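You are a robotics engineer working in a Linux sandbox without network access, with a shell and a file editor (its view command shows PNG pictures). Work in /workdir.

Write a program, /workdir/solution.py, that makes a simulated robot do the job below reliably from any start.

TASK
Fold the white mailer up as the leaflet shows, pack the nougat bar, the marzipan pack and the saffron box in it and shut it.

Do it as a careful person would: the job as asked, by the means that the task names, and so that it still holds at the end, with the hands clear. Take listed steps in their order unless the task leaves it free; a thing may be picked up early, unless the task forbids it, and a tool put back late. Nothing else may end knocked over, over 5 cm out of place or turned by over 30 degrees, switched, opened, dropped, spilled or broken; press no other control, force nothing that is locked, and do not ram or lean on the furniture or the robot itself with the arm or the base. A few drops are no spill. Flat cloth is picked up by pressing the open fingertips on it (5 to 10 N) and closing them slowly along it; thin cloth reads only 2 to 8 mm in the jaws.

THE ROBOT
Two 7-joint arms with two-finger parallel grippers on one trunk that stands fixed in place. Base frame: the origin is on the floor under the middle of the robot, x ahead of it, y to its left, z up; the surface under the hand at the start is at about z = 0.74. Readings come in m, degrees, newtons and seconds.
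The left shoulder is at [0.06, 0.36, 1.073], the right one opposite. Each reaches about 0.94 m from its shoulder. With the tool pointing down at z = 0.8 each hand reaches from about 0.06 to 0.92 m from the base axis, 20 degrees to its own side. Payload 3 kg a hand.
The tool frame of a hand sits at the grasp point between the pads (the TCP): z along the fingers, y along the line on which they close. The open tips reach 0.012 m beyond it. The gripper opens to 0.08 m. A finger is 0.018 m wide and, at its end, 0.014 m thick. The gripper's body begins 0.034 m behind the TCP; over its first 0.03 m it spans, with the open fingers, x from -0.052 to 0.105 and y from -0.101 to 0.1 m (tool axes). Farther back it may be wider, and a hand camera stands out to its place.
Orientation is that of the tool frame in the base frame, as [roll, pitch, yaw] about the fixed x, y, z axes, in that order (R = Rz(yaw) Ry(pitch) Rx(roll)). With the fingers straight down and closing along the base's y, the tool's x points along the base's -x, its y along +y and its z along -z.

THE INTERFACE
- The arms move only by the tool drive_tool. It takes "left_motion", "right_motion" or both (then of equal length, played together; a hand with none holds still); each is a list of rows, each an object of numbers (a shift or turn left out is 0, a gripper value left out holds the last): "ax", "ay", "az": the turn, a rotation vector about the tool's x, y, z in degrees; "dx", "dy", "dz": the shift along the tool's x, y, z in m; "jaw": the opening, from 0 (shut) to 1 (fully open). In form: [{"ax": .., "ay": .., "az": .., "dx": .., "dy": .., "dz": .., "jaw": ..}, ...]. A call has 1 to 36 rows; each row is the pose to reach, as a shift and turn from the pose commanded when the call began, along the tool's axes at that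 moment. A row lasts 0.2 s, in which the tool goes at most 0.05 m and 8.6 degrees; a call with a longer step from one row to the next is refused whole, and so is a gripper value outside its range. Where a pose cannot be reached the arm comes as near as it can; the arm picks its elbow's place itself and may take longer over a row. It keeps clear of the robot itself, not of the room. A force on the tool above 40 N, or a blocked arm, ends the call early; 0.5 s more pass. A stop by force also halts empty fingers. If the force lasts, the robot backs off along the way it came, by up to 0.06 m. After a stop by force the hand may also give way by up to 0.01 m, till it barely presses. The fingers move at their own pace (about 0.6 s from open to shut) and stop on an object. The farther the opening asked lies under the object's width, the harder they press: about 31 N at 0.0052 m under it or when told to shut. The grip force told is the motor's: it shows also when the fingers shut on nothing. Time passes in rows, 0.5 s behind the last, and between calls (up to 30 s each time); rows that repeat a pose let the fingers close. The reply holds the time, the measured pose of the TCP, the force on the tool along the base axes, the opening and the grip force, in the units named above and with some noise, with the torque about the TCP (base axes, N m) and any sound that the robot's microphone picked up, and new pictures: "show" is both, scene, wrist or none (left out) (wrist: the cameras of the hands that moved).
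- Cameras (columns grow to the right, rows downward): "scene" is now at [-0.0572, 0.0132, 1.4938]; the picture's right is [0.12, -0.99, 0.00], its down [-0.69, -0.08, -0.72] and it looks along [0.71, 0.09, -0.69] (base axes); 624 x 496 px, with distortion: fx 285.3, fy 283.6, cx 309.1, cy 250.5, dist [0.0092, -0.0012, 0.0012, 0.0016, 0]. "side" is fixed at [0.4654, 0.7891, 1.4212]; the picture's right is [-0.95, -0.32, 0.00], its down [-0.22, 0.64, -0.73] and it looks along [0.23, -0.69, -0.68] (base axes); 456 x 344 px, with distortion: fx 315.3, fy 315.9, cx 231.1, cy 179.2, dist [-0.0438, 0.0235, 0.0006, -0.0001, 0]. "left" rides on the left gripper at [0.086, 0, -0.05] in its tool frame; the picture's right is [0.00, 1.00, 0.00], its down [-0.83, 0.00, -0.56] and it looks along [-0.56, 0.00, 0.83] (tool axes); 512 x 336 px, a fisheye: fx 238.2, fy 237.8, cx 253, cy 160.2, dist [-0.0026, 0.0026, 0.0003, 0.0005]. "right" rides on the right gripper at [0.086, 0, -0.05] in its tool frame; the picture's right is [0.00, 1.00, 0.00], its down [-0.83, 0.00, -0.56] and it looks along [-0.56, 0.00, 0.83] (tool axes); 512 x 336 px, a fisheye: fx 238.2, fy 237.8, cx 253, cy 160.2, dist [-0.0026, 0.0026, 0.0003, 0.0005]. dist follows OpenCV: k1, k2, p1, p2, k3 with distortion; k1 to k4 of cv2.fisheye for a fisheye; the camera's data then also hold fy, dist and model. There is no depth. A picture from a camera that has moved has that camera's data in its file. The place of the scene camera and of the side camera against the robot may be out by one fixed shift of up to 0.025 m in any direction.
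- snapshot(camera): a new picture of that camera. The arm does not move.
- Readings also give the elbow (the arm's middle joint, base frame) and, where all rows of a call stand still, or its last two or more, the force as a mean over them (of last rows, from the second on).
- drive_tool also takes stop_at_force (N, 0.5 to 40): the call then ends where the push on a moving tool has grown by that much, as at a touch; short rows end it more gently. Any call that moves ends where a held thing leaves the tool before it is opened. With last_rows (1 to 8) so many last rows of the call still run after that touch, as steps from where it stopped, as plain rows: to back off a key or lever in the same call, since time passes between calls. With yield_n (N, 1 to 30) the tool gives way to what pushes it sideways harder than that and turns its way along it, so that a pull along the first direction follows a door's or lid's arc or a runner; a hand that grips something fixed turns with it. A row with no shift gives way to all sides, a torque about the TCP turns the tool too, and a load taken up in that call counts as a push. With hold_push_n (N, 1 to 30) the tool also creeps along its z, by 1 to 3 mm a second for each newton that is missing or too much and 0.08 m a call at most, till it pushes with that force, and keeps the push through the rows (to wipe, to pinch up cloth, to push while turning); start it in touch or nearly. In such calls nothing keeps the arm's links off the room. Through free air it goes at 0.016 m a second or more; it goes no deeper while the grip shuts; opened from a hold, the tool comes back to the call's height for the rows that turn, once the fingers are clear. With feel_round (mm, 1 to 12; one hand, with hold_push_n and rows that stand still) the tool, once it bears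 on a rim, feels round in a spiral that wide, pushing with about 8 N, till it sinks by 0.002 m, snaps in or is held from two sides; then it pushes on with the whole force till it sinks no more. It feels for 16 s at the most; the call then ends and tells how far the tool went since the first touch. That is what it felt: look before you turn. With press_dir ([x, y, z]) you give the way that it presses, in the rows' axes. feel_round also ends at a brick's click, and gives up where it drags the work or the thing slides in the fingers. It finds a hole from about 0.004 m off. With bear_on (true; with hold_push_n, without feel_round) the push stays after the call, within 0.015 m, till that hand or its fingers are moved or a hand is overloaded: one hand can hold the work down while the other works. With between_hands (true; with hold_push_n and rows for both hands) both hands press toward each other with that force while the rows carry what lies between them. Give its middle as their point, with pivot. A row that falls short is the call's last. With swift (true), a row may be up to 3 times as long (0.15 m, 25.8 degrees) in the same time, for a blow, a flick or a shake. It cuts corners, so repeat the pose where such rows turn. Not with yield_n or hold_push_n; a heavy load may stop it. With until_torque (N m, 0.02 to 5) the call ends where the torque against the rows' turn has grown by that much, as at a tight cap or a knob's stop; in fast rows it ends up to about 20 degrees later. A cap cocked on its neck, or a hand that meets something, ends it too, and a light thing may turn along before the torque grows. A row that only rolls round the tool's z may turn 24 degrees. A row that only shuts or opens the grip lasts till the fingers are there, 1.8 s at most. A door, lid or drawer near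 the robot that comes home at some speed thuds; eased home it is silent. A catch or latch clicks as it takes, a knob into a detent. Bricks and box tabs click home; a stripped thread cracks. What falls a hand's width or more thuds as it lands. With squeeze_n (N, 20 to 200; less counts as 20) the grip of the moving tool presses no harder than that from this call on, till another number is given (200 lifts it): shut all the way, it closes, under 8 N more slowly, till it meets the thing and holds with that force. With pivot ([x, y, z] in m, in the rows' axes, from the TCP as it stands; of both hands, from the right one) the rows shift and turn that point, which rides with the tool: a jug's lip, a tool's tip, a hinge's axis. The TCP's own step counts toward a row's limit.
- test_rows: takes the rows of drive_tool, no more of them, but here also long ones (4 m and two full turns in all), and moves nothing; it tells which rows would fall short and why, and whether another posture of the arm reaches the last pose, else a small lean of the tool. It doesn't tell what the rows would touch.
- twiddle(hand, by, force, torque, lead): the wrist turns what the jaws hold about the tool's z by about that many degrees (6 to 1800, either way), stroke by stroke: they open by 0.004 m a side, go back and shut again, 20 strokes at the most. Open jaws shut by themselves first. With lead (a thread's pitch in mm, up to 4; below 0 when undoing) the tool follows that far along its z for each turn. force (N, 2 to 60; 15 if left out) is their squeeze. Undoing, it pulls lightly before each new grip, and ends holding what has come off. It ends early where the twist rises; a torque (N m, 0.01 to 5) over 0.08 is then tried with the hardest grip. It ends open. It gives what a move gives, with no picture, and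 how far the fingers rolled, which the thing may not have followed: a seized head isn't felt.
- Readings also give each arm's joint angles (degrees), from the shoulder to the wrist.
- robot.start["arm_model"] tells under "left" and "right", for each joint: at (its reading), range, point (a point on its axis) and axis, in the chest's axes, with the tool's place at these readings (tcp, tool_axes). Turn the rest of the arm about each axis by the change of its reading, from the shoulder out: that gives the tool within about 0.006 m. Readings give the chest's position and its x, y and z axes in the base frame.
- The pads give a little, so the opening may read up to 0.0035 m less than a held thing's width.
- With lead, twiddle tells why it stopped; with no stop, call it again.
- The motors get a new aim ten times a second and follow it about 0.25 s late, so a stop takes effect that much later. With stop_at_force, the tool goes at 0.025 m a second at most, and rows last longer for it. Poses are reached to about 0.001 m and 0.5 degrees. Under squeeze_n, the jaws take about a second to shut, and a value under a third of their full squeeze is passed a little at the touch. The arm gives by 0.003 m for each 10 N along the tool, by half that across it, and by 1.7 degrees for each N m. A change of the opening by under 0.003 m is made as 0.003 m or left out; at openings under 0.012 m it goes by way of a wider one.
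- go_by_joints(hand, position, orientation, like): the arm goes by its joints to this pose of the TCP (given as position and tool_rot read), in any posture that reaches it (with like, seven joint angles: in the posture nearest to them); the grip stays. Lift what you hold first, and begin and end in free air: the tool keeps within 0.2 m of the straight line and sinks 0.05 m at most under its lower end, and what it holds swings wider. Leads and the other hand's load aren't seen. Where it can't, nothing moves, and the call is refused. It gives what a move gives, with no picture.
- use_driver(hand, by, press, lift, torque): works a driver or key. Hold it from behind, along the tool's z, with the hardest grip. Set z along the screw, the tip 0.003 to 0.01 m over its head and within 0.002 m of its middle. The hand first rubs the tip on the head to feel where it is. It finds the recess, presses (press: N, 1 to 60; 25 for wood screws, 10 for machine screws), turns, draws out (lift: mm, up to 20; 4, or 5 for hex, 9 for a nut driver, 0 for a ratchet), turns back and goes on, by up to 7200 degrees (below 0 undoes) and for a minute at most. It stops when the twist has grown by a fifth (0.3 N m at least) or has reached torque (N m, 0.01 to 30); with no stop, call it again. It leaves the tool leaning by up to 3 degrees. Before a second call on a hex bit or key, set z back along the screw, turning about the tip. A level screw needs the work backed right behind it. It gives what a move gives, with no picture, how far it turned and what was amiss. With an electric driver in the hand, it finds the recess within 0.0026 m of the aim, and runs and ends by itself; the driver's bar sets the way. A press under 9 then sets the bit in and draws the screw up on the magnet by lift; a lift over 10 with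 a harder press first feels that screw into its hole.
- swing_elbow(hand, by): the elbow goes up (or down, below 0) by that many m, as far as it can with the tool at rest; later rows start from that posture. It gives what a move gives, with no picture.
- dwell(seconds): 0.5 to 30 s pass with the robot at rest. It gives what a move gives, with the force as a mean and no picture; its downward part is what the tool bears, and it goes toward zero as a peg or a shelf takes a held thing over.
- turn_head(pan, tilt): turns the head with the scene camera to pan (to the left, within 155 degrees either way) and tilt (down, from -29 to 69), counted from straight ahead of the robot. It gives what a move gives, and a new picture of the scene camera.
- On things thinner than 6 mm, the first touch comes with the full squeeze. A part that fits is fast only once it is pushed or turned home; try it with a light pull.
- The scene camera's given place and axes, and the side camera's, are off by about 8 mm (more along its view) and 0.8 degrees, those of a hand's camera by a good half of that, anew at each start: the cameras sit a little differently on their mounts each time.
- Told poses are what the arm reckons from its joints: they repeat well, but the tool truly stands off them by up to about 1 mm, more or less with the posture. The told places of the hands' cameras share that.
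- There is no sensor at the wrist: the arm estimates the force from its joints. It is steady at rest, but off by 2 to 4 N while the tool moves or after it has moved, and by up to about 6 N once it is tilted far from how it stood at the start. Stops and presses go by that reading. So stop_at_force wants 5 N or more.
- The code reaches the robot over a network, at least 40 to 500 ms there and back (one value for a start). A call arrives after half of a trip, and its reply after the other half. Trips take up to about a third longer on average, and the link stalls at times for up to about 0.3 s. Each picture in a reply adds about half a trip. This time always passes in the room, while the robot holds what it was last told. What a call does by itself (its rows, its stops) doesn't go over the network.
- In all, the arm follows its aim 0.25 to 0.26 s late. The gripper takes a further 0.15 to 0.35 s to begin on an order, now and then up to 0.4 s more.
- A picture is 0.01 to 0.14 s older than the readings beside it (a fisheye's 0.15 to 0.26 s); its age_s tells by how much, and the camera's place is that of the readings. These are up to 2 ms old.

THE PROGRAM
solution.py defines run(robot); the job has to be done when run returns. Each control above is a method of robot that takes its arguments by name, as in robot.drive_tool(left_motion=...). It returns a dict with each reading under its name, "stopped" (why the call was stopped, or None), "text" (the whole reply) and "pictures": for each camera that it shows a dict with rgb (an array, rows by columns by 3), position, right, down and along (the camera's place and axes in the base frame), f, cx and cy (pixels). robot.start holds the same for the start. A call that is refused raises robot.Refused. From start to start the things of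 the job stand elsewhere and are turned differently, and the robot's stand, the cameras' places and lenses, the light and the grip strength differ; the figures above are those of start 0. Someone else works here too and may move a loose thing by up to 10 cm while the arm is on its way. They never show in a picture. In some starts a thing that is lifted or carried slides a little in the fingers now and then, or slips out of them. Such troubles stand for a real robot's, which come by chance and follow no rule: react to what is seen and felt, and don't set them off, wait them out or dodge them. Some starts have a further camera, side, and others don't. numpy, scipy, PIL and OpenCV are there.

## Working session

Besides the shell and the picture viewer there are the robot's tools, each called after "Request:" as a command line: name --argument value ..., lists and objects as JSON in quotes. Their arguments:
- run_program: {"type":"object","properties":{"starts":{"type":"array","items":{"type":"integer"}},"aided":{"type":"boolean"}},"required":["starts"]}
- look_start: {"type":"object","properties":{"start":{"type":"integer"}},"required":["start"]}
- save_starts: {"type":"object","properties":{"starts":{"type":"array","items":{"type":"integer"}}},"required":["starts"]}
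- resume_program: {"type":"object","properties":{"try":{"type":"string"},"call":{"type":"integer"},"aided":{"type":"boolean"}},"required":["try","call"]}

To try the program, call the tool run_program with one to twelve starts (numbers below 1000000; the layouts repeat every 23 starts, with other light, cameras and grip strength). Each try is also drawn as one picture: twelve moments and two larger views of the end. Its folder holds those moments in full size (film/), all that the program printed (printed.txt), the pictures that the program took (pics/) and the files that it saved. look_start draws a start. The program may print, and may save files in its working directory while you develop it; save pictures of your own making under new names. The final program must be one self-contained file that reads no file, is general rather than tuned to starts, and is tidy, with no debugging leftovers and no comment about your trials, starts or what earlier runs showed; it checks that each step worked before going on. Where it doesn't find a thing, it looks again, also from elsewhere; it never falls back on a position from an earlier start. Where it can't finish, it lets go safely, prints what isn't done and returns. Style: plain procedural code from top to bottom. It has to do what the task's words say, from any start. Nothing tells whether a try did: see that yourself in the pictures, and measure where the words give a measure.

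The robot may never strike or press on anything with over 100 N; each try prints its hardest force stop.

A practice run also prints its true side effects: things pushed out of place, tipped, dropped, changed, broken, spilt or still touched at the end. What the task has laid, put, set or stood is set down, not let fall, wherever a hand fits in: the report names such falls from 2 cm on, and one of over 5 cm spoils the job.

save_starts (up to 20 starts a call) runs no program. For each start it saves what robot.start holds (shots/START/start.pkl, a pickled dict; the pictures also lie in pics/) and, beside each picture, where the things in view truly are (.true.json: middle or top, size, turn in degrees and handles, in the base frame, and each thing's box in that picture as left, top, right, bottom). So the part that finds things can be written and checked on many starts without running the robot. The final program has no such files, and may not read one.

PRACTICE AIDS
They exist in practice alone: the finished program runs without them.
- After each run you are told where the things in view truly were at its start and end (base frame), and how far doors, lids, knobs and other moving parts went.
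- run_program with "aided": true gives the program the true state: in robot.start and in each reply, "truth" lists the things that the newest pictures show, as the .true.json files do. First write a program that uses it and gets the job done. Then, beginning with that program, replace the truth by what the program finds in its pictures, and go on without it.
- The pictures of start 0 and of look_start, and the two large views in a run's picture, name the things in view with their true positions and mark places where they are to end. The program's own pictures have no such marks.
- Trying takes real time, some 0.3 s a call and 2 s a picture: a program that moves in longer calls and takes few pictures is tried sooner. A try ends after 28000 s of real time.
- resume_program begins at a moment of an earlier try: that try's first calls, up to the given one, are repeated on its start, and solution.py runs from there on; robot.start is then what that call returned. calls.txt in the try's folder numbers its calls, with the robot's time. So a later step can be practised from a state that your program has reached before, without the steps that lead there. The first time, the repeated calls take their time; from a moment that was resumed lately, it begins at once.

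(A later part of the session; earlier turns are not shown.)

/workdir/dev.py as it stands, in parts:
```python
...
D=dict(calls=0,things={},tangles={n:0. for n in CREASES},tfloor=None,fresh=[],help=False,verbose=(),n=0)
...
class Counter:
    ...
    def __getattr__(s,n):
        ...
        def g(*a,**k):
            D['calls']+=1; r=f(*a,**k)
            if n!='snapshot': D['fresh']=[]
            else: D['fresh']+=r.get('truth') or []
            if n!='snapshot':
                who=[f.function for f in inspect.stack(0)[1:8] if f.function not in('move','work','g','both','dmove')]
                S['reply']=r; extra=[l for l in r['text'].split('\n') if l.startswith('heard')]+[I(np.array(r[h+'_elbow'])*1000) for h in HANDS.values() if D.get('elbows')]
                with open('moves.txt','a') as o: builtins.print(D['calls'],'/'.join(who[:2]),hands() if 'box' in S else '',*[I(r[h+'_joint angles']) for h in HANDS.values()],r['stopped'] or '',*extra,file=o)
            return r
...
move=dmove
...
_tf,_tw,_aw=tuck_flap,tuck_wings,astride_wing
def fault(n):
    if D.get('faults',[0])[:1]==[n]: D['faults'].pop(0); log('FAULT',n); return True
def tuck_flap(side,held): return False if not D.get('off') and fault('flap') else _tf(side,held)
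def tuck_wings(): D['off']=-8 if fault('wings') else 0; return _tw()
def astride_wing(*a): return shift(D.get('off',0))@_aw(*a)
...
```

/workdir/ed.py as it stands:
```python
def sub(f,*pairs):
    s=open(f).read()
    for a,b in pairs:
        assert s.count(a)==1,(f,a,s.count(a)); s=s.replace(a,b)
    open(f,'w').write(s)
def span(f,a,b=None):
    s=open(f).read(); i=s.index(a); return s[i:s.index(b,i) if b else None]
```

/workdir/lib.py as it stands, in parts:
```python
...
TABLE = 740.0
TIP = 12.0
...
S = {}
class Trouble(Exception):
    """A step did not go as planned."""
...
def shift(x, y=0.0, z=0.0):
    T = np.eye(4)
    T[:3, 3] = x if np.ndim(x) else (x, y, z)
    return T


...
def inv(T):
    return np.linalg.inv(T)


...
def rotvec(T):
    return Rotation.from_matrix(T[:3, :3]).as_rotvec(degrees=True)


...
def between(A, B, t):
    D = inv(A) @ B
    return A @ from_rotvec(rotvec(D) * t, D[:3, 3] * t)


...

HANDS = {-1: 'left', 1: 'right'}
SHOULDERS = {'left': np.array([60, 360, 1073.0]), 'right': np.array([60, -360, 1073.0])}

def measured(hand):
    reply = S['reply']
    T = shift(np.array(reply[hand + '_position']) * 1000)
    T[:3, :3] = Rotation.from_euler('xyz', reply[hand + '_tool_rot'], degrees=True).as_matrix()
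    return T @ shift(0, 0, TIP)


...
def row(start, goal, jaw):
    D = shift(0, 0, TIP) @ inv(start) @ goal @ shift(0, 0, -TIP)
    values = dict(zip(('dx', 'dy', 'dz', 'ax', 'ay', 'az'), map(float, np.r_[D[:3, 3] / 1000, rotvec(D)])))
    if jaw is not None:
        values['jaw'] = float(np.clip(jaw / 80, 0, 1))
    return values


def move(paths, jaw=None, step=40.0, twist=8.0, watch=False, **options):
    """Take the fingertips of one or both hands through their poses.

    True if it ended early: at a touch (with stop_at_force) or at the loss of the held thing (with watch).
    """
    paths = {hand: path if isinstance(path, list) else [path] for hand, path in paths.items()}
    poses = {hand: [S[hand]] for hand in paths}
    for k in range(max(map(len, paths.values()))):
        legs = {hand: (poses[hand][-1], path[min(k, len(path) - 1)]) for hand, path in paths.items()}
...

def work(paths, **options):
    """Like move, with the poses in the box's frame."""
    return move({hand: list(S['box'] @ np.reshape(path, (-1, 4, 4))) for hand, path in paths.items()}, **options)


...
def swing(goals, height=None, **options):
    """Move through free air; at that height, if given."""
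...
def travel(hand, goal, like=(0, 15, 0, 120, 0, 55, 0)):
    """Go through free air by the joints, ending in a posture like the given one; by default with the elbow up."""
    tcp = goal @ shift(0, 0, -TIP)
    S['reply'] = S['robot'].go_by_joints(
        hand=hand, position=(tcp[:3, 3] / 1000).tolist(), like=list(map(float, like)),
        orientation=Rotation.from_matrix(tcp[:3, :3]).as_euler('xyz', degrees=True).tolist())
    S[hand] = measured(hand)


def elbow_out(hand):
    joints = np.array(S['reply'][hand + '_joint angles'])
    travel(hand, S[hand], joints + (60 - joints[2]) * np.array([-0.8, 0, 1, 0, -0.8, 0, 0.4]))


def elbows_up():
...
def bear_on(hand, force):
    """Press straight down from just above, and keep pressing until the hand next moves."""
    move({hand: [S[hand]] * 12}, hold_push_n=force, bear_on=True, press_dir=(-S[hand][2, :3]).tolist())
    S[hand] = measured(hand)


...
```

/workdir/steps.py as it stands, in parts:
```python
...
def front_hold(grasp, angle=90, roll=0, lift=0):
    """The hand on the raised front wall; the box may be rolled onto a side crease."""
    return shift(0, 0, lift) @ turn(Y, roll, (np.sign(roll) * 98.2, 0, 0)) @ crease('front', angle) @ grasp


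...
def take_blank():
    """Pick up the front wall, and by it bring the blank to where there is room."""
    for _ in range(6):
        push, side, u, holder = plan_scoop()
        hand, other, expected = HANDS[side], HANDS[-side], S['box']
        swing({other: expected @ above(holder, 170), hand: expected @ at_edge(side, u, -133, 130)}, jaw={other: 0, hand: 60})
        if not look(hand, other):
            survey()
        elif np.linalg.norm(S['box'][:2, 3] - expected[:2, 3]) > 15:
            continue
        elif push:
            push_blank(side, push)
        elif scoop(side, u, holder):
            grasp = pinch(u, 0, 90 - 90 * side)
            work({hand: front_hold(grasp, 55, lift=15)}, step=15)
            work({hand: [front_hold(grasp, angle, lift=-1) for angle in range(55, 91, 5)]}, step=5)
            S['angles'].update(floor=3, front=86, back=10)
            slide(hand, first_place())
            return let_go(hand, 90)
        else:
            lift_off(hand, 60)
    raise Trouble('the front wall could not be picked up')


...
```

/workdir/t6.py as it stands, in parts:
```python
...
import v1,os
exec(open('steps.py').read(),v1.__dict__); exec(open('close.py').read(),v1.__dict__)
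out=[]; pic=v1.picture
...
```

```bash
cd /workdir && tail -14 runs/110_start64/log.txt | cut -c1-200; echo; cat runs/110_start48/log.txt | cut -c1-250; tail -12 runs/110_start48/moves.txt | cut -c1-330
```

```text
229 lay_in ok 105/116 was [0 0] -0 err [-0.6 -0.7] 0.0   FW=89 L=-54 rI=87(+3) 
236 lay_in ok 92/92 was [-1  0] -0 err [-0.1 -0.2] -0.2   FW=89 L=-54 rI=87(+3) 
238 good nougat bar 0.70 [ 676 -208  754] (array([-0.6,  1.1]), 0)
240 good nougat bar 0.78 [ 676 -208  754] (array([-0.8,  0.2]), 2)
251 lay_in ok 52/61 was [0 0] -0 err [-0.4 -1.2] -0.1   FW=89 L=-54 rI=87(+3) 
258 lay_in ok 92/92 was [ 0 -1] -0 err [-0.5 -0.4] -0.1   FW=89 L=-54 rI=87(+3) 
262 pinch_wings ok 127/130 was [ 0 -1] -0 err [-0.6  0.9] -0.1   L=-54 
272 fold_wings ok 77/100 was [1 0] 0 err [-0.8 -0.3] -0.3   rI=87(+3) 
281 FAULT wings
285 tuck_wings ok 70/88 was [-1 -4] -0 err [-1.1 -0.7] -0.2   rI=87(+3) 
296 tuck_flap ok 61/69 was [ 7 12] -1 err [ 0.6 -1.4] -0.0   L=33(+10) lW=87(+3) rW=87(+3) 
309 shut_lid ok 98/100 was [ 0 -2] 1 err [-0.6 -0.3] 0.1   FW=89 L=91(-3) rI=87(+3) 
309 END
312 end l[-398  -49  280] F[ 0 -1 -2] w40 r[ 91 -10 215] F[-1  0  1] w0 box [1 0 0] [0 0 0] | FW=89 L=91 TF=89 rW=89 mar[-34   3  12] saf[39 -7 11] nou[ 0  6 29]

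9 survey [590 194] -89 err [ 0.1 -0.7] 0.1 [ 1.5  3.5 11.1 -0.2 -0.1  0.3] [-0.4  0.5  2.1  0.   0.1  0.3]
9 plan 0 1 70 [-0.6  0.   0.8]
13 take_blank ok 284/284 was [ 0 -1] 0 err [-0.   0.2] 0.1    
31 slide [570  80] -20
38 fold_front ok 244/249 was [  0 -12] -2 err [0.  0.2] 0.0 tilt [-14   0] est 14  FW=49 
41 TROUBLE in fold_front stopped in row 3 (left hand): the force on the tool passed its limit at 40 N (the readings are from after the stop); the commanded pose is now the measured one
44 end l[ 31 196   6] F[2 0 2] w10 r[  56 -104  130] F[-1  0  1] w46 box [ 0  1 14] [-14   0   0] | FW=49 BW=14
27 lift_off/scoop l[ 40 170 108] F[1 1 0] w0 r[ 70 -38 122] F[ 0 -2  0] w3 [-18  51  35  89  12  42  88] [ 72  36 -28 110 -49  17   5] 
28 swing/park l[-403  -59  279] F[0 1 1] w0 r[ 70 -38 122] F[ 0 -2 -1] w3 [-58  -3  31 128   2  55 -29] [ 72  36 -28 110 -49  17   5] 
29 travel/scoop l[-403  -59  279] F[1 0 1] w0 r[ 70 -38 122] F[ 1 -2 -2] w3 [ -2  -3 -25 128  -1  55 -26] [ 71  36 -28 110 -49  17   5] 
30 take_blank/play l[-403  -59  279] F[1 1 1] w0 r[ 70 -80  52] F[0 0 2] w3 [ -2  -3 -25 128  -1  55 -26] [ 75  42 -29 112 -51  12  14] 
31 take_blank/play l[-403  -59  279] F[0 0 0] w0 r[ 69 -56  44] F[ 0 -1  4] w3 [ -2  -3 -25 128  -1  55 -26] [ 34  45  13  96 -15  41 -37] 
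32 slide/slide l[-403  -59  279] F[ 1 -1  0] w0 r[192  22  43] F[-1 -1  3] w3 [ -2  -3 -25 128  -1  55 -26] [  10   46   25   99  -28   42 -110] 
33 grip/let_go l[-222  468  279] F[ 0 -1  0] w0 r[ 70 -57  42] F[-1  0  1] w30 [ -2  -3 -25 128  -1  55 -26] [  10   46   25   98  -28   42 -110] 
34 back_off/let_go l[-222  468  279] F[0 0 1] w0 r[ 69 -57 133] F[-1  0  0] w30 [ -2  -3 -25 128  -1  55 -26] [   7   36   30  100  -23   49 -113] 
35 swing/fold_front l[ 29 194 153] F[0 0 1] w0 r[ 60 -90 130] F[-2  0  1] w46 [   6   26   -1  108   23   53 -119] [   4   32   30  108  -22   45 -114] 
39 fold_front/play l[ 31 196  41] F[ 1 -1  1] w0 r[  56 -104  130] F[-1  1  1] w46 [   4   37    1  108   26   41 -124] [   4   32   30  108  -22   45 -114] 
40 fold_front/play l[ 31 196  13] F[ 0 -1  1] w0 r[  56 -104  130] F[-1  1  1] w46 [   5   41    0  107   28   39 -125] [   4   32   30  108  -22   45 -114] 
41 bear_on/fold_front l[ 31 196   6] F[2 0 2] w10 r[  56 -104  130] F[-1  0  1] w46 [   5   42    1  107   28   39 -125] [   4   32   30  108  -22   45 -114] stopped in row 3 (left hand): the force on the tool passed its limit at 40 N (the readings are from after the stop); the commanded pose is now the measured one
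```

```bash
cd /workdir && grep -n "^4[01]" runs/110_start48/calls.txt | cut -c1-400; grep -h "bear_on" runs/09[6-9]*/moves.txt runs/1*/moves.txt | grep -c . ; grep "bear_on" runs/*/moves.txt | grep -i stopped | cut -c1-200; grep -h "bear_on/fold_front" runs/10[4-9]*/moves.txt runs/110*/moves.txt | cut -c1-70; grep -h "bear_on/scoop" runs/10[4-9]*/moves.txt runs/110*/moves.txt | cut -c1-100 | head -8
```

```text
40:40 86.9 s drive_tool
41:41 88.1 s drive_tool
140
runs/110_start48/moves.txt:41 bear_on/fold_front l[ 31 196   6] F[2 0 2] w10 r[  56 -104  130] F[-1  0  1] w46 [   5   42    1  107   28   39 -125] [   4   32   30  108  -22   45 -114] stopped in row 
40 bear_on/fold_front l[ 30 196   6] F[-10  -5  24] w0 r[  51 -110  13
41 bear_on/fold_front l[ 31 195   6] F[-7 -6 24] w0 r[  55 -108  131] 
41 bear_on/fold_front l[ 30 195   6] F[-11  -3  24] w0 r[  65 -104  13
40 bear_on/fold_front l[ 31 195   6] F[-8 -3 25] w0 r[  55 -108  130] 
41 bear_on/fold_front l[ 30 195   6] F[-11  -4  24] w0 r[  60 -107  13
41 bear_on/fold_front l[ 30 195   5] F[-12  -3  24] w0 r[  62 -108  13
41 bear_on/fold_front l[ 30 195   6] F[-10  -5  24] w0 r[  68 -100  12
41 bear_on/fold_front l[ 30 195   6] F[-12  -7  24] w0 r[  63 -106  13
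41 bear_on/fold_front l[ 30 196   5] F[-11  -6  25] w0 r[  60 -109  13
40 bear_on/fold_front l[ 31 194   5] F[-10  -5  26] w0 r[  53 -111  13
41 bear_on/fold_front l[ 31 196   6] F[-9 -6 24] w0 r[  65 -104  131] 
41 bear_on/fold_front l[ 30 195   5] F[-10  -3  24] w0 r[  55 -108  13
42 bear_on/fold_front l[ 30 195   5] F[-9 -3 24] w0 r[  53 -111  131] 
41 bear_on/fold_front l[ 31 196   6] F[2 0 2] w10 r[  56 -104  130] F[
41 bear_on/fold_front l[ 31 194   6] F[-11  -3  24] w0 r[  61 -108  13
16 bear_on/scoop l[ 41 170   6] F[-5 -2 16] w0 r[ 71 -92   2] F[ 2 -3  1] w61 [   7   54   -8   82  
17 bear_on/scoop l[ 40 171   8] F[ 4 -4 16] w0 r[ 70 -92   3] F[-1 -5  2] w61 [-30  65  45  93  -8  
17 bear_on/scoop l[-39 170   8] F[-4 -6 16] w0 r[-70 -91   3] F[-1  1  2] w59 [-39  70  43  78  -8  
16 bear_on/scoop l[ 40 170   8] F[ 1  3 16] w0 r[ 69 -93   2] F[-1 -4  4] w61 [ 40  31  -7 130 -75  
17 bear_on/scoop l[-40 170   8] F[-6 -7 16] w0 r[-40 -92   2] F[-1  0  3] w60 [-42  66  47  89 -20  
17 bear_on/scoop l[-40 170   7] F[-3 -7 16] w0 r[-40 -92   3] F[-1 -2  3] w60 [-50  65  46  92 -14  
17 bear_on/scoop l[-40 170   9] F[-4 -3 16] w0 r[-70 -91   2] F[1 1 1] w60 [-39  70  43  79  -8  49 
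17 bear_on/scoop l[-40 170   8] F[-2  0 16] w0 r[-40 -92   2] F[ 2 -1  1] w60 [  9  24 -18 145  91  
```

```bash
cd /workdir && python3 - <<'E'
from ed import sub
sub('lib.py',('''    """Press straight down from just above, and keep pressing until the hand next moves."""
    move({hand: [S[hand]] * 12}, hold_push_n=force, bear_on=True, press_dir=(-S[hand][2, :3]).tolist())
    S[hand] = measured(hand)
''','''    """Press straight down from just above, softly at first, and keep pressing until the hand next moves."""
    for push in (force / 2, force):
        move({hand: [S[hand]] * 8}, hold_push_n=push, bear_on=True, press_dir=(-S[hand][2, :3]).tolist())
        S[hand] = measured(hand)
'''))
sub('dev.py',("D['off']=-8 if","D['off']=-13 if"),("return False if not D.get('off') and fault('flap')","return False if fault('flap')"),
("def fault(n):\n    if D.get('faults',[0])[:1]==[n]","def fault(n):\n    if n=='flap' and D.get('off'): return\n    if D.get('faults',[0])[:1]==[n]"))
E
./mk "faults=['flap'] if round(robot.start['truth'][0]['centre'][0]*1000)%2 else ['wings','flap']"; grep -c . solution.py
```

```text
1406
```

Request:
run_program --starts '[48,49,51]' --aided true

```text
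start 48: the program ran to its end; ended at 677 s after 316 calls; force stops 0; side effects: none; picture: runs/111_start48/film.png
truly, at the start (base frame, m): white mailer middle [0.589, 0.194, 0.741], turned -89.0 degrees; nougat bar middle [0.673, -0.262, 0.754], turned -85.0 degrees; white mailer inside top [0.593, 0.194, 0.743], turned -89.0 degrees; marzipan pack middle [0.588, -0.269, 0.755], turned -85.0 degrees; saffron box middle [0.503, -0.277, 0.754], turned -85.0 degrees; white mailer front wall middle [0.5, 0.192, 0.741], turned to 0.0 degrees (shut 90.0, open 0.0); white mailer back wall middle [0.68, 0.196, 0.741], turned to -0.0 degrees (shut 90.0, open 0.0); white mailer left outer wall middle [0.587, 0.326, 0.741], turned to -0.0 degrees (shut 90.0, open 0.0); white mailer left front ear middle [0.498, 0.313, 0.741], turned to -0.0 degrees (shut 90.0, open 0.0); white mailer right outer wall middle [0.592, 0.062, 0.741], turned to -0.0 degrees (shut 90.0, open 0.0); white mailer right front ear middle [0.503, 0.072, 0.741], turned to -0.0 degrees (shut 90.0, open 0.0); white mailer left back ear middle [0.676, 0.316, 0.741], turned to 0.0 degrees (shut 90.0, open 0.0); white mailer left wall top middle [0.586, 0.363, 0.741], turned to 0.0 degrees (shut 90.0, open 0.0); white mailer right back ear middle [0.681, 0.076, 0.741], turned to 0.0 degrees (shut 90.0, open 0.0); white mailer right wall top middle [0.593, 0.026, 0.741], turned to 0.0 degrees (shut 90.0, open 0.0); white mailer left inner wall middle [0.585, 0.399, 0.741], turned to 0.0 degrees (shut 90.0, open 0.0)
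truly, at the end (base frame, m): white mailer middle [0.565, 0.101, 0.741], turned -89.0 degrees; nougat bar middle [0.571, 0.101, 0.769], turned -90.0 degrees; marzipan pack middle [0.569, 0.136, 0.752], turned -179.0 degrees; saffron box middle [0.56, 0.062, 0.751], turned 179.0 degrees; white mailer right wall top middle [0.566, 0.006, 0.808], turned to 91.9 degrees (shut 90.0, open 0.0); white mailer lid middle [0.565, 0.101, 0.806], turned to 91.0 degrees (shut 90.0, open 0.0); white mailer right lid wing middle [0.567, 0.014, 0.782], turned to 89.1 degrees (shut 90.0, open 0.0); white mailer right inner wall middle [0.566, 0.01, 0.775], turned to 87.4 degrees (shut 90.0, open 0.0); white mailer right outer wall middle [0.566, 0.003, 0.775], turned to 89.6 degrees (shut 90.0, open 0.0); white mailer right back ear middle [0.597, 0.007, 0.773], turned to 89.5 degrees (shut 90.0, open 0.0); white mailer tuck flap middle [0.511, 0.101, 0.774], turned to 88.6 degrees (shut 90.0, open 0.0); white mailer front wall middle [0.508, 0.101, 0.775], turned to 89.3 degrees (shut 90.0, open 0.0); white mailer back wall middle [0.621, 0.102, 0.775], turned to 91.1 degrees (shut 90.0, open 0.0); white mailer left wall top middle [0.564, 0.197, 0.809], turned to 90.1 degrees (shut 90.0, open 0.0); white mailer left lid wing middle [0.565, 0.189, 0.782], turned to 89.1 degrees (shut 90.0, open 0.0); white mailer left inner wall middle [0.564, 0.193, 0.776], turned to 89.3 degrees (shut 90.0, open 0.0)
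truly, parts that move: white mailer front wall turns from 90 (shut) to 0 (open) degrees: 0 at the start, -0.4 to 151.4 on the way, 89.3 at the end; white mailer back wall turns from 90 (shut) to 0 (open) degrees: -0 at the start, -0 to 92.2 on the way, 91.1 at the end; white mailer left outer wall turns from 90 (shut) to 0 (open) degrees: -0 at the start, -0 to 90.4 on the way, 89.6 at the end; white mailer left front ear turns from 90 (shut) to 0 (open) degrees: -0 at the start, -34.5 to 166.2 on the way, 89.5 at the end; white mailer right outer wall turns from 90 (shut) to 0 (open) degrees: -0 at the start, -0 to 90.3 on the way, 89.6 at the end; white mailer right front ear turns from 90 (shut) to 0 (open) degrees: -0 at the start, -34.5 to 169.5 on the way, 89.5 at the end; white mailer left back ear turns from 90 (shut) to 0 (open) degrees: 0 at the start, 0 to 121.3 on the way, 89.5 at the end; white mailer left wall top turns from 90 (shut) to 0 (open) degrees: 0 at the start, 0 to 90.2 on the way, 90.1 at the end

start 49: the program ran to its end; ended at 70 s after 33 calls; force stops 0; side effects: parcel front is still touched; picture: runs/111_start49/film.png
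truly, at the start (base frame, m): white mailer middle [0.572, 0.283, 0.741], turned -124.0 degrees; nougat bar middle [0.518, -0.031, 0.754], turned 44.0 degrees; white mailer inside top [0.575, 0.281, 0.743], turned -124.0 degrees; marzipan pack middle [0.577, -0.092, 0.755], turned 44.0 degrees; saffron box middle [0.637, -0.152, 0.754], turned 44.0 degrees; goods tray middle [0.577, -0.092, 0.746], turned 44.0 degrees; white mailer right inner wall middle [0.458, 0.113, 0.741], turned to 0.0 degrees (shut 90.0, open 0.0); white mailer right wall top middle [0.478, 0.143, 0.741], turned to 0.0 degrees (shut 90.0, open 0.0); white mailer right back ear middle [0.579, 0.134, 0.741], turned to 0.0 degrees (shut 90.0, open 0.0); white mailer right lid wing middle [0.658, 0.091, 0.741], turned to 0.0 degrees (shut 90.0, open 0.0); white mailer back wall middle [0.647, 0.233, 0.741], turned to -0.0 degrees (shut 90.0, open 0.0); white mailer right outer wall middle [0.499, 0.173, 0.741], turned to -0.0 degrees (shut 90.0, open 0.0); white mailer left outer wall middle [0.645, 0.393, 0.741], turned to -0.0 degrees (shut 90.0, open 0.0); white mailer left back ear middle [0.712, 0.334, 0.741], turned to 0.0 degrees (shut 90.0, open 0.0); white mailer front wall middle [0.497, 0.333, 0.741], turned to 0.0 degrees (shut 90.0, open 0.0); white mailer left wall top middle [0.665, 0.424, 0.741], turned to 0.0 degrees (shut 90.0, open 0.0)
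truly, at the end (base frame, m): white mailer middle [0.572, 0.284, 0.76], turned -124.0 degrees; nougat bar middle [0.518, -0.031, 0.754], turned 44.0 degrees; white mailer inside top [0.575, 0.282, 0.76], turned -124.0 degrees; marzipan pack middle [0.577, -0.092, 0.755], turned 44.0 degrees; saffron box middle [0.637, -0.152, 0.754], turned 44.0 degrees; white mailer front wall middle [0.51, 0.325, 0.804], turned to 33.8 degrees (shut 90.0, open 0.0); white mailer right front ear middle [0.444, 0.225, 0.803], turned to -0.0 degrees (shut 90.0, open 0.0); white mailer right outer wall middle [0.499, 0.174, 0.76], turned to 0.0 degrees (shut 90.0, open 0.0); white mailer left front ear middle [0.577, 0.425, 0.803], turned to -0.0 degrees (shut 90.0, open 0.0); white mailer right wall top middle [0.478, 0.143, 0.76], turned to -0.0 degrees (shut 90.0, open 0.0); white mailer back wall middle [0.644, 0.236, 0.742], turned to 18.2 degrees (shut 90.0, open 0.0); white mailer right inner wall middle [0.458, 0.113, 0.76], turned to -0.0 degrees (shut 90.0, open 0.0); white mailer left outer wall middle [0.645, 0.394, 0.76], turned to 0.0 degrees (shut 90.0, open 0.0); white mailer right back ear middle [0.577, 0.137, 0.742], turned to 0.0 degrees (shut 90.0, open 0.0); white mailer left wall top middle [0.665, 0.425, 0.76], turned to -0.1 degrees (shut 90.0, open 0.0); white mailer left back ear middle [0.71, 0.337, 0.742], turned to 0.0 degrees (shut 90.0, open 0.0)
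truly, parts that move: white mailer right inner wall turns from 90 (shut) to 0 (open) degrees: 0 at the start, 0 to 0 on the way, -0 at the end; white mailer right wall top turns from 90 (shut) to 0 (open) degrees: 0 at the start, 0 to 0 on the way, -0 at the end; white mailer right back ear turns from 90 (shut) to 0 (open) degrees: 0 at the start, 0 to 0 on the way, 0 at the end; white mailer right lid wing turns from 90 (shut) to 0 (open) degrees: 0 at the start, 0 to 0.2 on the way, 0.2 at the end; white mailer back wall turns from 90 (shut) to 0 (open) degrees: -0 at the start, -0 to 28.3 on the way, 18.2 at the end; white mailer right outer wall turns from 90 (shut) to 0 (open) degrees: -0 at the start, -0 to -0 on the way, 0 at the end; white mailer left outer wall turns from 90 (shut) to 0 (open) degrees: -0 at the start, -0 to -0 on the way, 0 at the end; white mailer left back ear turns from 90 (shut) to 0 (open) degrees: 0 at the start, 0 to 0 on the way, 0 at the end

start 51: the program ran to its end; ended at 394 s after 181 calls; force stops 0; side effects: none; picture: runs/111_start51/film.png
truly, at the start (base frame, m): white mailer middle [0.532, 0.056, 0.741], turned -58.0 degrees; nougat bar middle [0.739, -0.361, 0.754], turned -122.0 degrees; white mailer inside top [0.535, 0.058, 0.743], turned -58.0 degrees; marzipan pack middle [0.666, -0.316, 0.755], turned -122.0 degrees; saffron box middle [0.594, -0.271, 0.754], turned -122.0 degrees; white mailer left outer wall middle [0.461, 0.167, 0.741], turned to -0.0 degrees (shut 90.0, open 0.0); white mailer left back ear middle [0.543, 0.205, 0.741], turned to 0.0 degrees (shut 90.0, open 0.0); white mailer back wall middle [0.608, 0.104, 0.741], turned to -0.0 degrees (shut 90.0, open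 0.0); white mailer left wall top middle [0.442, 0.199, 0.741], turned to 0.0 degrees (shut 90.0, open 0.0); white mailer left front ear middle [0.393, 0.11, 0.741], turned to -0.0 degrees (shut 90.0, open 0.0); white mailer front wall middle [0.456, 0.008, 0.741], turned to 0.0 degrees (shut 90.0, open 0.0); white mailer left inner wall middle [0.422, 0.229, 0.741], turned to 0.0 degrees (shut 90.0, open 0.0); white mailer left lid wing middle [0.623, 0.246, 0.741], turned to 0.0 degrees (shut 90.0, open 0.0); white mailer lid middle [0.683, 0.151, 0.741], turned to -0.0 degrees (shut 90.0, open 0.0); white mailer right back ear middle [0.671, 0.002, 0.741], turned to 0.0 degrees (shut 90.0, open 0.0); white mailer right outer wall middle [0.602, -0.056, 0.741], turned to -0.0 degrees (shut 90.0, open 0.0)
truly, at the end (base frame, m): white mailer middle [0.593, 0.075, 0.741], turned -90.0 degrees; nougat bar middle [0.739, -0.361, 0.754], turned -122.0 degrees; white mailer inside top [0.597, 0.075, 0.743], turned -90.0 degrees; marzipan pack middle [0.666, -0.316, 0.755], turned -122.0 degrees; saffron box middle [0.594, -0.271, 0.754], turned -122.0 degrees; white mailer lid middle [0.695, 0.076, 0.84], turned to -54.9 degrees (shut 90.0, open 0.0); white mailer right wall top middle [0.593, -0.02, 0.808], turned to 92.3 degrees (shut 90.0, open 0.0); white mailer front wall middle [0.536, 0.075, 0.775], turned to 89.4 degrees (shut 90.0, open 0.0); white mailer left wall top middle [0.592, 0.17, 0.809], turned to 88.6 degrees (shut 90.0, open 0.0); white mailer back wall middle [0.649, 0.076, 0.775], turned to 89.2 degrees (shut 90.0, open 0.0); white mailer tuck flap middle [0.743, 0.076, 0.9], turned to 51.1 degrees (shut 90.0, open 0.0); white mailer right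 inner wall middle [0.593, -0.016, 0.775], turned to 87.1 degrees (shut 90.0, open 0.0); white mailer right lid wing middle [0.696, -0.036, 0.84], turned to 0.0 degrees (shut 90.0, open 0.0); white mailer right outer wall middle [0.593, -0.023, 0.775], turned to 89.6 degrees (shut 90.0, open 0.0); white mailer left inner wall middle [0.592, 0.167, 0.776], turned to 90.8 degrees (shut 90.0, open 0.0); white mailer left outer wall middle [0.592, 0.174, 0.775], turned to 89.6 degrees (shut 90.0, open 0.0)
truly, parts that move: white mailer left outer wall turns from 90 (shut) to 0 (open) degrees: -0 at the start, -0 to 90.4 on the way, 89.6 at the end; white mailer left back ear turns from 90 (shut) to 0 (open) degrees: 0 at the start, 0 to 121 on the way, 89.5 at the end; white mailer back wall turns from 90 (shut) to 0 (open) degrees: -0 at the start, -0 to 91.2 on the way, 89.2 at the end; white mailer left wall top turns from 90 (shut) to 0 (open) degrees: 0 at the start, 0 to 97.9 on the way, 88.6 at the end; white mailer left front ear turns from 90 (shut) to 0 (open) degrees: -0 at the start, -36.9 to 165.1 on the way, 89.5 at the end; white mailer front wall turns from 90 (shut) to 0 (open) degrees: 0 at the start, 0 to 152.2 on the way, 89.4 at the end; white mailer left inner wall turns from 90 (shut) to 0 (open) degrees: 0 at the start, 0 to 111.1 on the way, 90.8 at the end; white mailer left lid wing turns from 90 (shut) to 0 (open) degrees: 0 at the start, -0.1 to 2 on the way, 1.3 at the end
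```

```bash
cd /workdir; tail -8 runs/111_start48/log.txt | cut -c1-200; echo; cat runs/111_start49/log.txt | cut -c1-420; tail -16 runs/111_start49/moves.txt | cut -c1-260; echo; tail -4 runs/111_start51/log.txt | cut -c1-520; tail -8 runs/111_start51/moves.txt | cut -c1-260
```

```text
271 tuck_wings ok 82/97 was [ 0 -2] -1 err [ 0.2 -1.1] -0.2   rI=87(+3) 
278 FAULT flap
285 shut_lid ok 96/107 was [1 1] -1 err [0.  0.5] -0.2   FW=90 L=8 rI=87(+3) 
289 tuck_wings ok 72/99 was [0 1] -0 err [-1.8 -1.2] 0.2   rI=87(+3) 
300 tuck_flap ok 64/64 was [1 1] -1 err [ 0.8 -1.5] -0.1   FW=90 L=43 
313 shut_lid ok 98/99 was [0 0] 1 err [ 0.2 -0.1] 0.0   FW=89 L=91 rI=87(+3) 
313 END
316 end l[-402  -40  281] F[1 0 2] w40 r[ 90  -9 216] F[-1 -1  1] w0 box [0 0 0] [0 0 0] | FW=89 L=91 TF=89 lW=89 rW=89 mar[-35   5  12] saf[39 -5 11] nou[ 1  6 29]

9 survey [572 283] -124 err [-0.7 -0. ] -0.0 [-2.5  6.4  0.3 -0.3 -0.4  0.2] [ 1.  -1.1  8.6 -0.2 -0.6  0.5]
9 plan 0 -1 40 [0.3 0.  1. ]
13 take_blank ok 254/256 was [-1  0] -0 err [-1.7 -0.1] -0.1    
30 TROUBLE in take_blank left hand out of reach, approached as far as the arm can: row 6 (row 6: joint 6 at its end (1 is at the shoulder); short by 0.014 m and 0.0 degrees)
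33 end l[ 39 -74  63] F[0 0 1] w3 r[542 296 278] F[1 0 0] w0 box [ 1 -1 19] [-18   0   0] | FW=34 BW=18
15 scoop/take_blank l[ 39 -93   2] F[ 0 -4  7] w61 r[ 41 170  12] F[0 0 0] w0 [  11   23   -1  151   16    4 -129] [ 42  67  -6  64  18  33 -29] 
16 bear_on/scoop l[ 39 -93   2] F[ 0 -4  7] w61 r[ 40 171   6] F[3 1 8] w0 [  11   23    0  151   16    4 -129] [ 42  68  -5  63  18  33 -29] 
17 bear_on/scoop l[ 39 -93   2] F[-1 -4  7] w61 r[ 40 171   6] F[ 4 -1 15] w0 [  11   23    0  151   16    4 -129] [ 42  68  -5  63  18  33 -29] 
18 scoop/take_blank l[ 39 -91   2] F[  1 -15  13] w62 r[ 40 171   6] F[ 5  1 16] w0 [  12   24   -1  150   16    5 -128] [ 42  68  -6  62  18  33 -29] 
19 scoop/take_blank l[ 39 -54 105] F[  1 -14   8] w63 r[ 39 174   6] F[ 2  4 16] w0 [  18    8   -8  148    5   23 -118] [ 42  68  -6  62  18  33 -29] 
20 scoop/take_blank l[ 40 -50 107] F[  0 -10   6] w62 r[ 39 174   6] F[ 2  4 16] w0 [  18    8   -8  147    5   23 -117] [ 42  68  -6  62  18  33 -29] 
21 scoop/take_blank l[  40 -120   91] F[0 0 0] w60 r[ 39 174   6] F[ 3  4 17] w0 [  15    3   -9  159    7   15 -123] [ 42  68  -6  62  18  33 -29] 
22 scoop/take_blank l[  39 -101   60] F[1 0 0] w80 r[ 39 174   6] F[ 3  5 15] w0 [ -53   30   50  165    4  -28 -139] [ 42  68  -6  62  18  33 -29] 
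23 scoop/take_blank l[  40 -100   29] F[0 0 0] w80 r[ 39 174   6] F[ 2  4 16] w0 [ -46   37   43  162    5  -33 -143] [ 42  68  -6  62  18  33 -29] 
24 scoop/take_blank l[ 39 -71  29] F[1 1 1] w80 r[ 39 174   6] F[ 2  4 16] w0 [ -42   37   42  158    8  -31 -141] [ 42  68  -6  62  18  33 -29] 
25 scoop/take_blank l[ 40 -39 122] F[ 2  0 -1] w80 r[ 39 174   6] F[ 3  3 17] w0 [ -59   26   61  162   -3  -26 -129] [ 42  68  -6  62  18  33 -29] 
26 grip/scoop l[ 40 -40 122] F[ 1 -3  2] w3 r[ 39 174   6] F[ 2  4 16] w0 [ -59   26   61  162   -3  -26 -128] [ 42  68  -6  62  18  33 -29] 
27 lift_off/scoop l[ 40 -39 121] F[ 1 -1  1] w3 r[ 40 171 106] F[0 1 0] w0 [ -59   27   60  162   -3  -26 -129] [ 43  56  -6  69  16  39 -28] 
28 swing/park l[ 40 -39 121] F[ 0 -1  1] w3 r[542 296 278] F[0 0 2] w0 [ -59   27   60  162   -3  -26 -129] [ 37 -14 -32 139 -10  54  11] 
29 travel/scoop l[ 40 -39 121] F[ 0 -1  1] w3 r[542 296 278] F[0 1 2] w0 [ -59   27   60  162   -3  -26 -129] [  2 -12   2 139   1  53   3] 
30 take_blank/play l[ 39 -74  63] F[0 0 1] w3 r[542 296 278] F[1 0 0] w0 [ -53   37   50  162    2  -34 -141] [  2 -12   2 139   0  53   3] 

168 slide [594  76] -90
176 pack_goods ok 93/94 was [-1  1] -0 err [0.2 0.3] 0.1   FW=89 L=-55 rI=87(+3) 
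178 TROUBLE in pack_goods it found no way there; nothing moved
181 end l[ 14  -4 165] F[ 2 -1  2] w24 r[403 -76 281] F[1 1 0] w30 box [0 0 0] [0 0 0] | FW=89 L=-55 TF=51
168 swing/park l[96 -4 25] F[2 2 7] w9 r[-461  146  282] F[-1  0 -1] w30 [ -57   64   66  126  -80   56 -109] [-24 -14  27 138   7  55  -2] 
169 slide/slide l[-165   28   27] F[1 1 3] w9 r[-461  146  281] F[-1 -1  1] w30 [-14  64  57 100 -65  56  66] [-24 -14  27 138   7  54  -2] 
170 slide/slide l[-170   20   25] F[1 0 3] w9 r[-461  146  281] F[ 0 -1  1] w30 [-12  65  56  98 -64  56  70] [-24 -14  27 138   7  54  -2] 
171 grip/leave_side l[95 -5 25] F[ 0 -1  5] w24 r[405 -74 281] F[0 1 1] w30 [-12  65  56  98 -64  56  70] [-24 -14  27 138   7  54  -2] 
172 bear_on/leave_side l[96 -4 25] F[-2 -1 11] w24 r[405 -74 281] F[0 1 1] w30 [-12  64  56  98 -64  56  70] [-24 -14  27 138   7  54  -2] 
173 bear_on/leave_side l[97 -4 23] F[-3 -3 22] w24 r[405 -74 282] F[0 1 1] w30 [-12  65  56  98 -65  55  70] [-24 -14  27 138   7  54  -2] 
174 back_off/leave_side l[ 95  -4 124] F[ 0 -1  1] w24 r[405 -74 281] F[1 1 0] w30 [-17  56  64 100 -57  63  68] [-24 -14  27 138   7  54  -2] 
177 pack_goods/play l[ 14  -4 165] F[ 2 -1  2] w24 r[403 -76 281] F[1 1 0] w30 [-32  50  71 110 -54  62  62] [-24 -13  27 138   7  55  -2] 
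```

```bash
cd /workdir && python3 - <<'E'
from ed import sub,span
sub('lib.py',(span('lib.py','def move(paths','def work(paths'),'''def in_steps(paths, step, twist):
    """The hands' paths from where they are, cut into equally many short steps."""
    poses = {hand: [S[hand]] for hand in paths}
    for k in range(max(map(len, paths.values()))):
        ends = {hand: (poses[hand][-1], path[min(k, len(path) - 1)]) for hand, path in paths.items()}
        size = max(max(np.linalg.norm(B[:3, 3] - A[:3, 3]) / step, np.linalg.norm(rotvec(inv(A) @ B)) / twist)
                   for A, B in ends.values())
        count = max(int(size + 0.999), 1)
        for hand, (A, B) in ends.items():
            poses[hand] += [between(A, B, (i + 1) / count) for i in range(count)]
    return {hand: poses[hand][1:] for hand in paths}


def move(paths, jaw=None, step=40.0, twist=8.0, watch=False, **options):
    """Take the fingertips of one or both hands through their poses.

    True if it ended early: at a touch (with stop_at_force) or at the loss of the held thing (with watch).
    """
    paths = {hand: path if isinstance(path, list) else [path] for hand, path in paths.items()}
    goals = {hand: path[-1][:3, 3] for hand, path in paths.items()}
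    while all(paths.values()):
        paths = in_steps(paths, step, twist)
        rows = {hand + '_motion': [row(S[hand], T, (jaw or {}).get(hand)) for T in paths[hand][:ROWS]] for hand in paths}
        reply = S['reply'] = S['robot'].drive_tool(**rows, **options)
        stop, short = reply['stopped'] or '', 'out of reach' in reply['text']
        lost = 'left the tool' in stop
        S['clicks'] += reply['text'].count('click')
        for hand in HANDS.values():
            if hand + ' hand' in stop or (hand in paths and (stop or short)):
                S[hand] = measured(hand)
            elif hand in paths:
                S[hand] = paths[hand][:ROWS][-1]
        if watch if lost else stop and 'stop_at_force' in options:
            return True
        if stop and not lost:
            raise Trouble(stop)
        done = int(re.search(r'row (\\d+)', stop)[1]) - 1 if lost else ROWS
        paths = {hand: path[done:] for hand, path in paths.items()}
    if any(np.linalg.norm(S[hand][:3, 3] - goal) > 12 for hand, goal in goals.items()):
        raise Trouble('a hand does not reach its place')
    return False


'''),
('''HANDS = {-1: 'left', 1: 'right'}
''','''ROWS = 36
HANDS = {-1: 'left', 1: 'right'}
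'''),
('''    tcp = goal @ shift(0, 0, -TIP)
    S['reply'] = S['robot'].go_by_joints(
        hand=hand, position=(tcp[:3, 3] / 1000).tolist(), like=list(map(float, like)),
        orientation=Rotation.from_matrix(tcp[:3, :3]).as_euler('xyz', degrees=True).tolist())
    S[hand] = measured(hand)
''','''    tcp = goal @ shift(0, 0, -TIP)
    for _ in range(2):
        try:
            S['reply'] = S['robot'].go_by_joints(
                hand=hand, position=(tcp[:3, 3] / 1000).tolist(), like=list(map(float, like)),
                orientation=Rotation.from_matrix(tcp[:3, :3]).as_euler('xyz', degrees=True).tolist())
        except S['robot'].Refused:
            swing({hand: goal}, goal[2, 3] - TABLE)
        else:
            S[hand] = measured(hand)
            return
'''))
sub('steps.py',('''            work({hand: front_hold(grasp, 55, lift=15)}, step=15)
            work({hand: [front_hold(grasp, angle, lift=-1) for angle in range(55, 91, 5)]}, step=5)
''','''            work({hand: [front_hold(grasp, 55, lift=15)] + [front_hold(grasp, angle, lift=-1) for angle in range(55, 91, 5)]},
                 step=6)
'''))
sub('dev.py',("extra=[l for l in r['text'].split('\\n') if l.startswith('heard')]","extra=[l[:150] for l in r['text'].split('\\n') if l.startswith('heard') or 'out of reach' in l]"))
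E
grep -h "out of reach" runs/*/log.txt | cut -c1-160 | tail -8; ./mk
```

```text
29 TROUBLE in take_blank left hand out of reach, approached as far as the arm can: row 3 (row 3: the arm would meet the other arm; short by 0.036 m and 0.0 degr
287 TROUBLE in fold_wings right hand out of reach, approached as far as the arm can: row 5 (row 5: the arm would meet the other arm; short by 0.02 m and 7.0 deg
22 TROUBLE in take_blank left hand out of reach, approached as far as the arm can: row 3 (row 3: joint 6 at its end (1 is at the shoulder); short by 0.007 m and
18 TROUBLE in take_blank right hand out of reach, approached as far as the arm can: row 31 (row 31: the arm would meet the other arm; short by 0.004 m and 0.0 d
18 TROUBLE in take_blank right hand out of reach, approached as far as the arm can: row 27 (row 27: the arm would meet the other arm; short by 0.006 m and 0.0 d
233 TROUBLE in pack_goods right hand out of reach, approached as far as the arm can: row 7 (row 7: the arm is stretched; short by 0.035 m and 7.0 degrees)
280 TROUBLE in shut_lid right hand out of reach, approached as far as the arm can: row 9 (row 9: the arm would meet the other arm; short by 0.012 m and 4.0 degr
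30 TROUBLE in take_blank left hand out of reach, approached as far as the arm can: row 6 (row 6: joint 6 at its end (1 is at the shoulder); short by 0.014 m and
```

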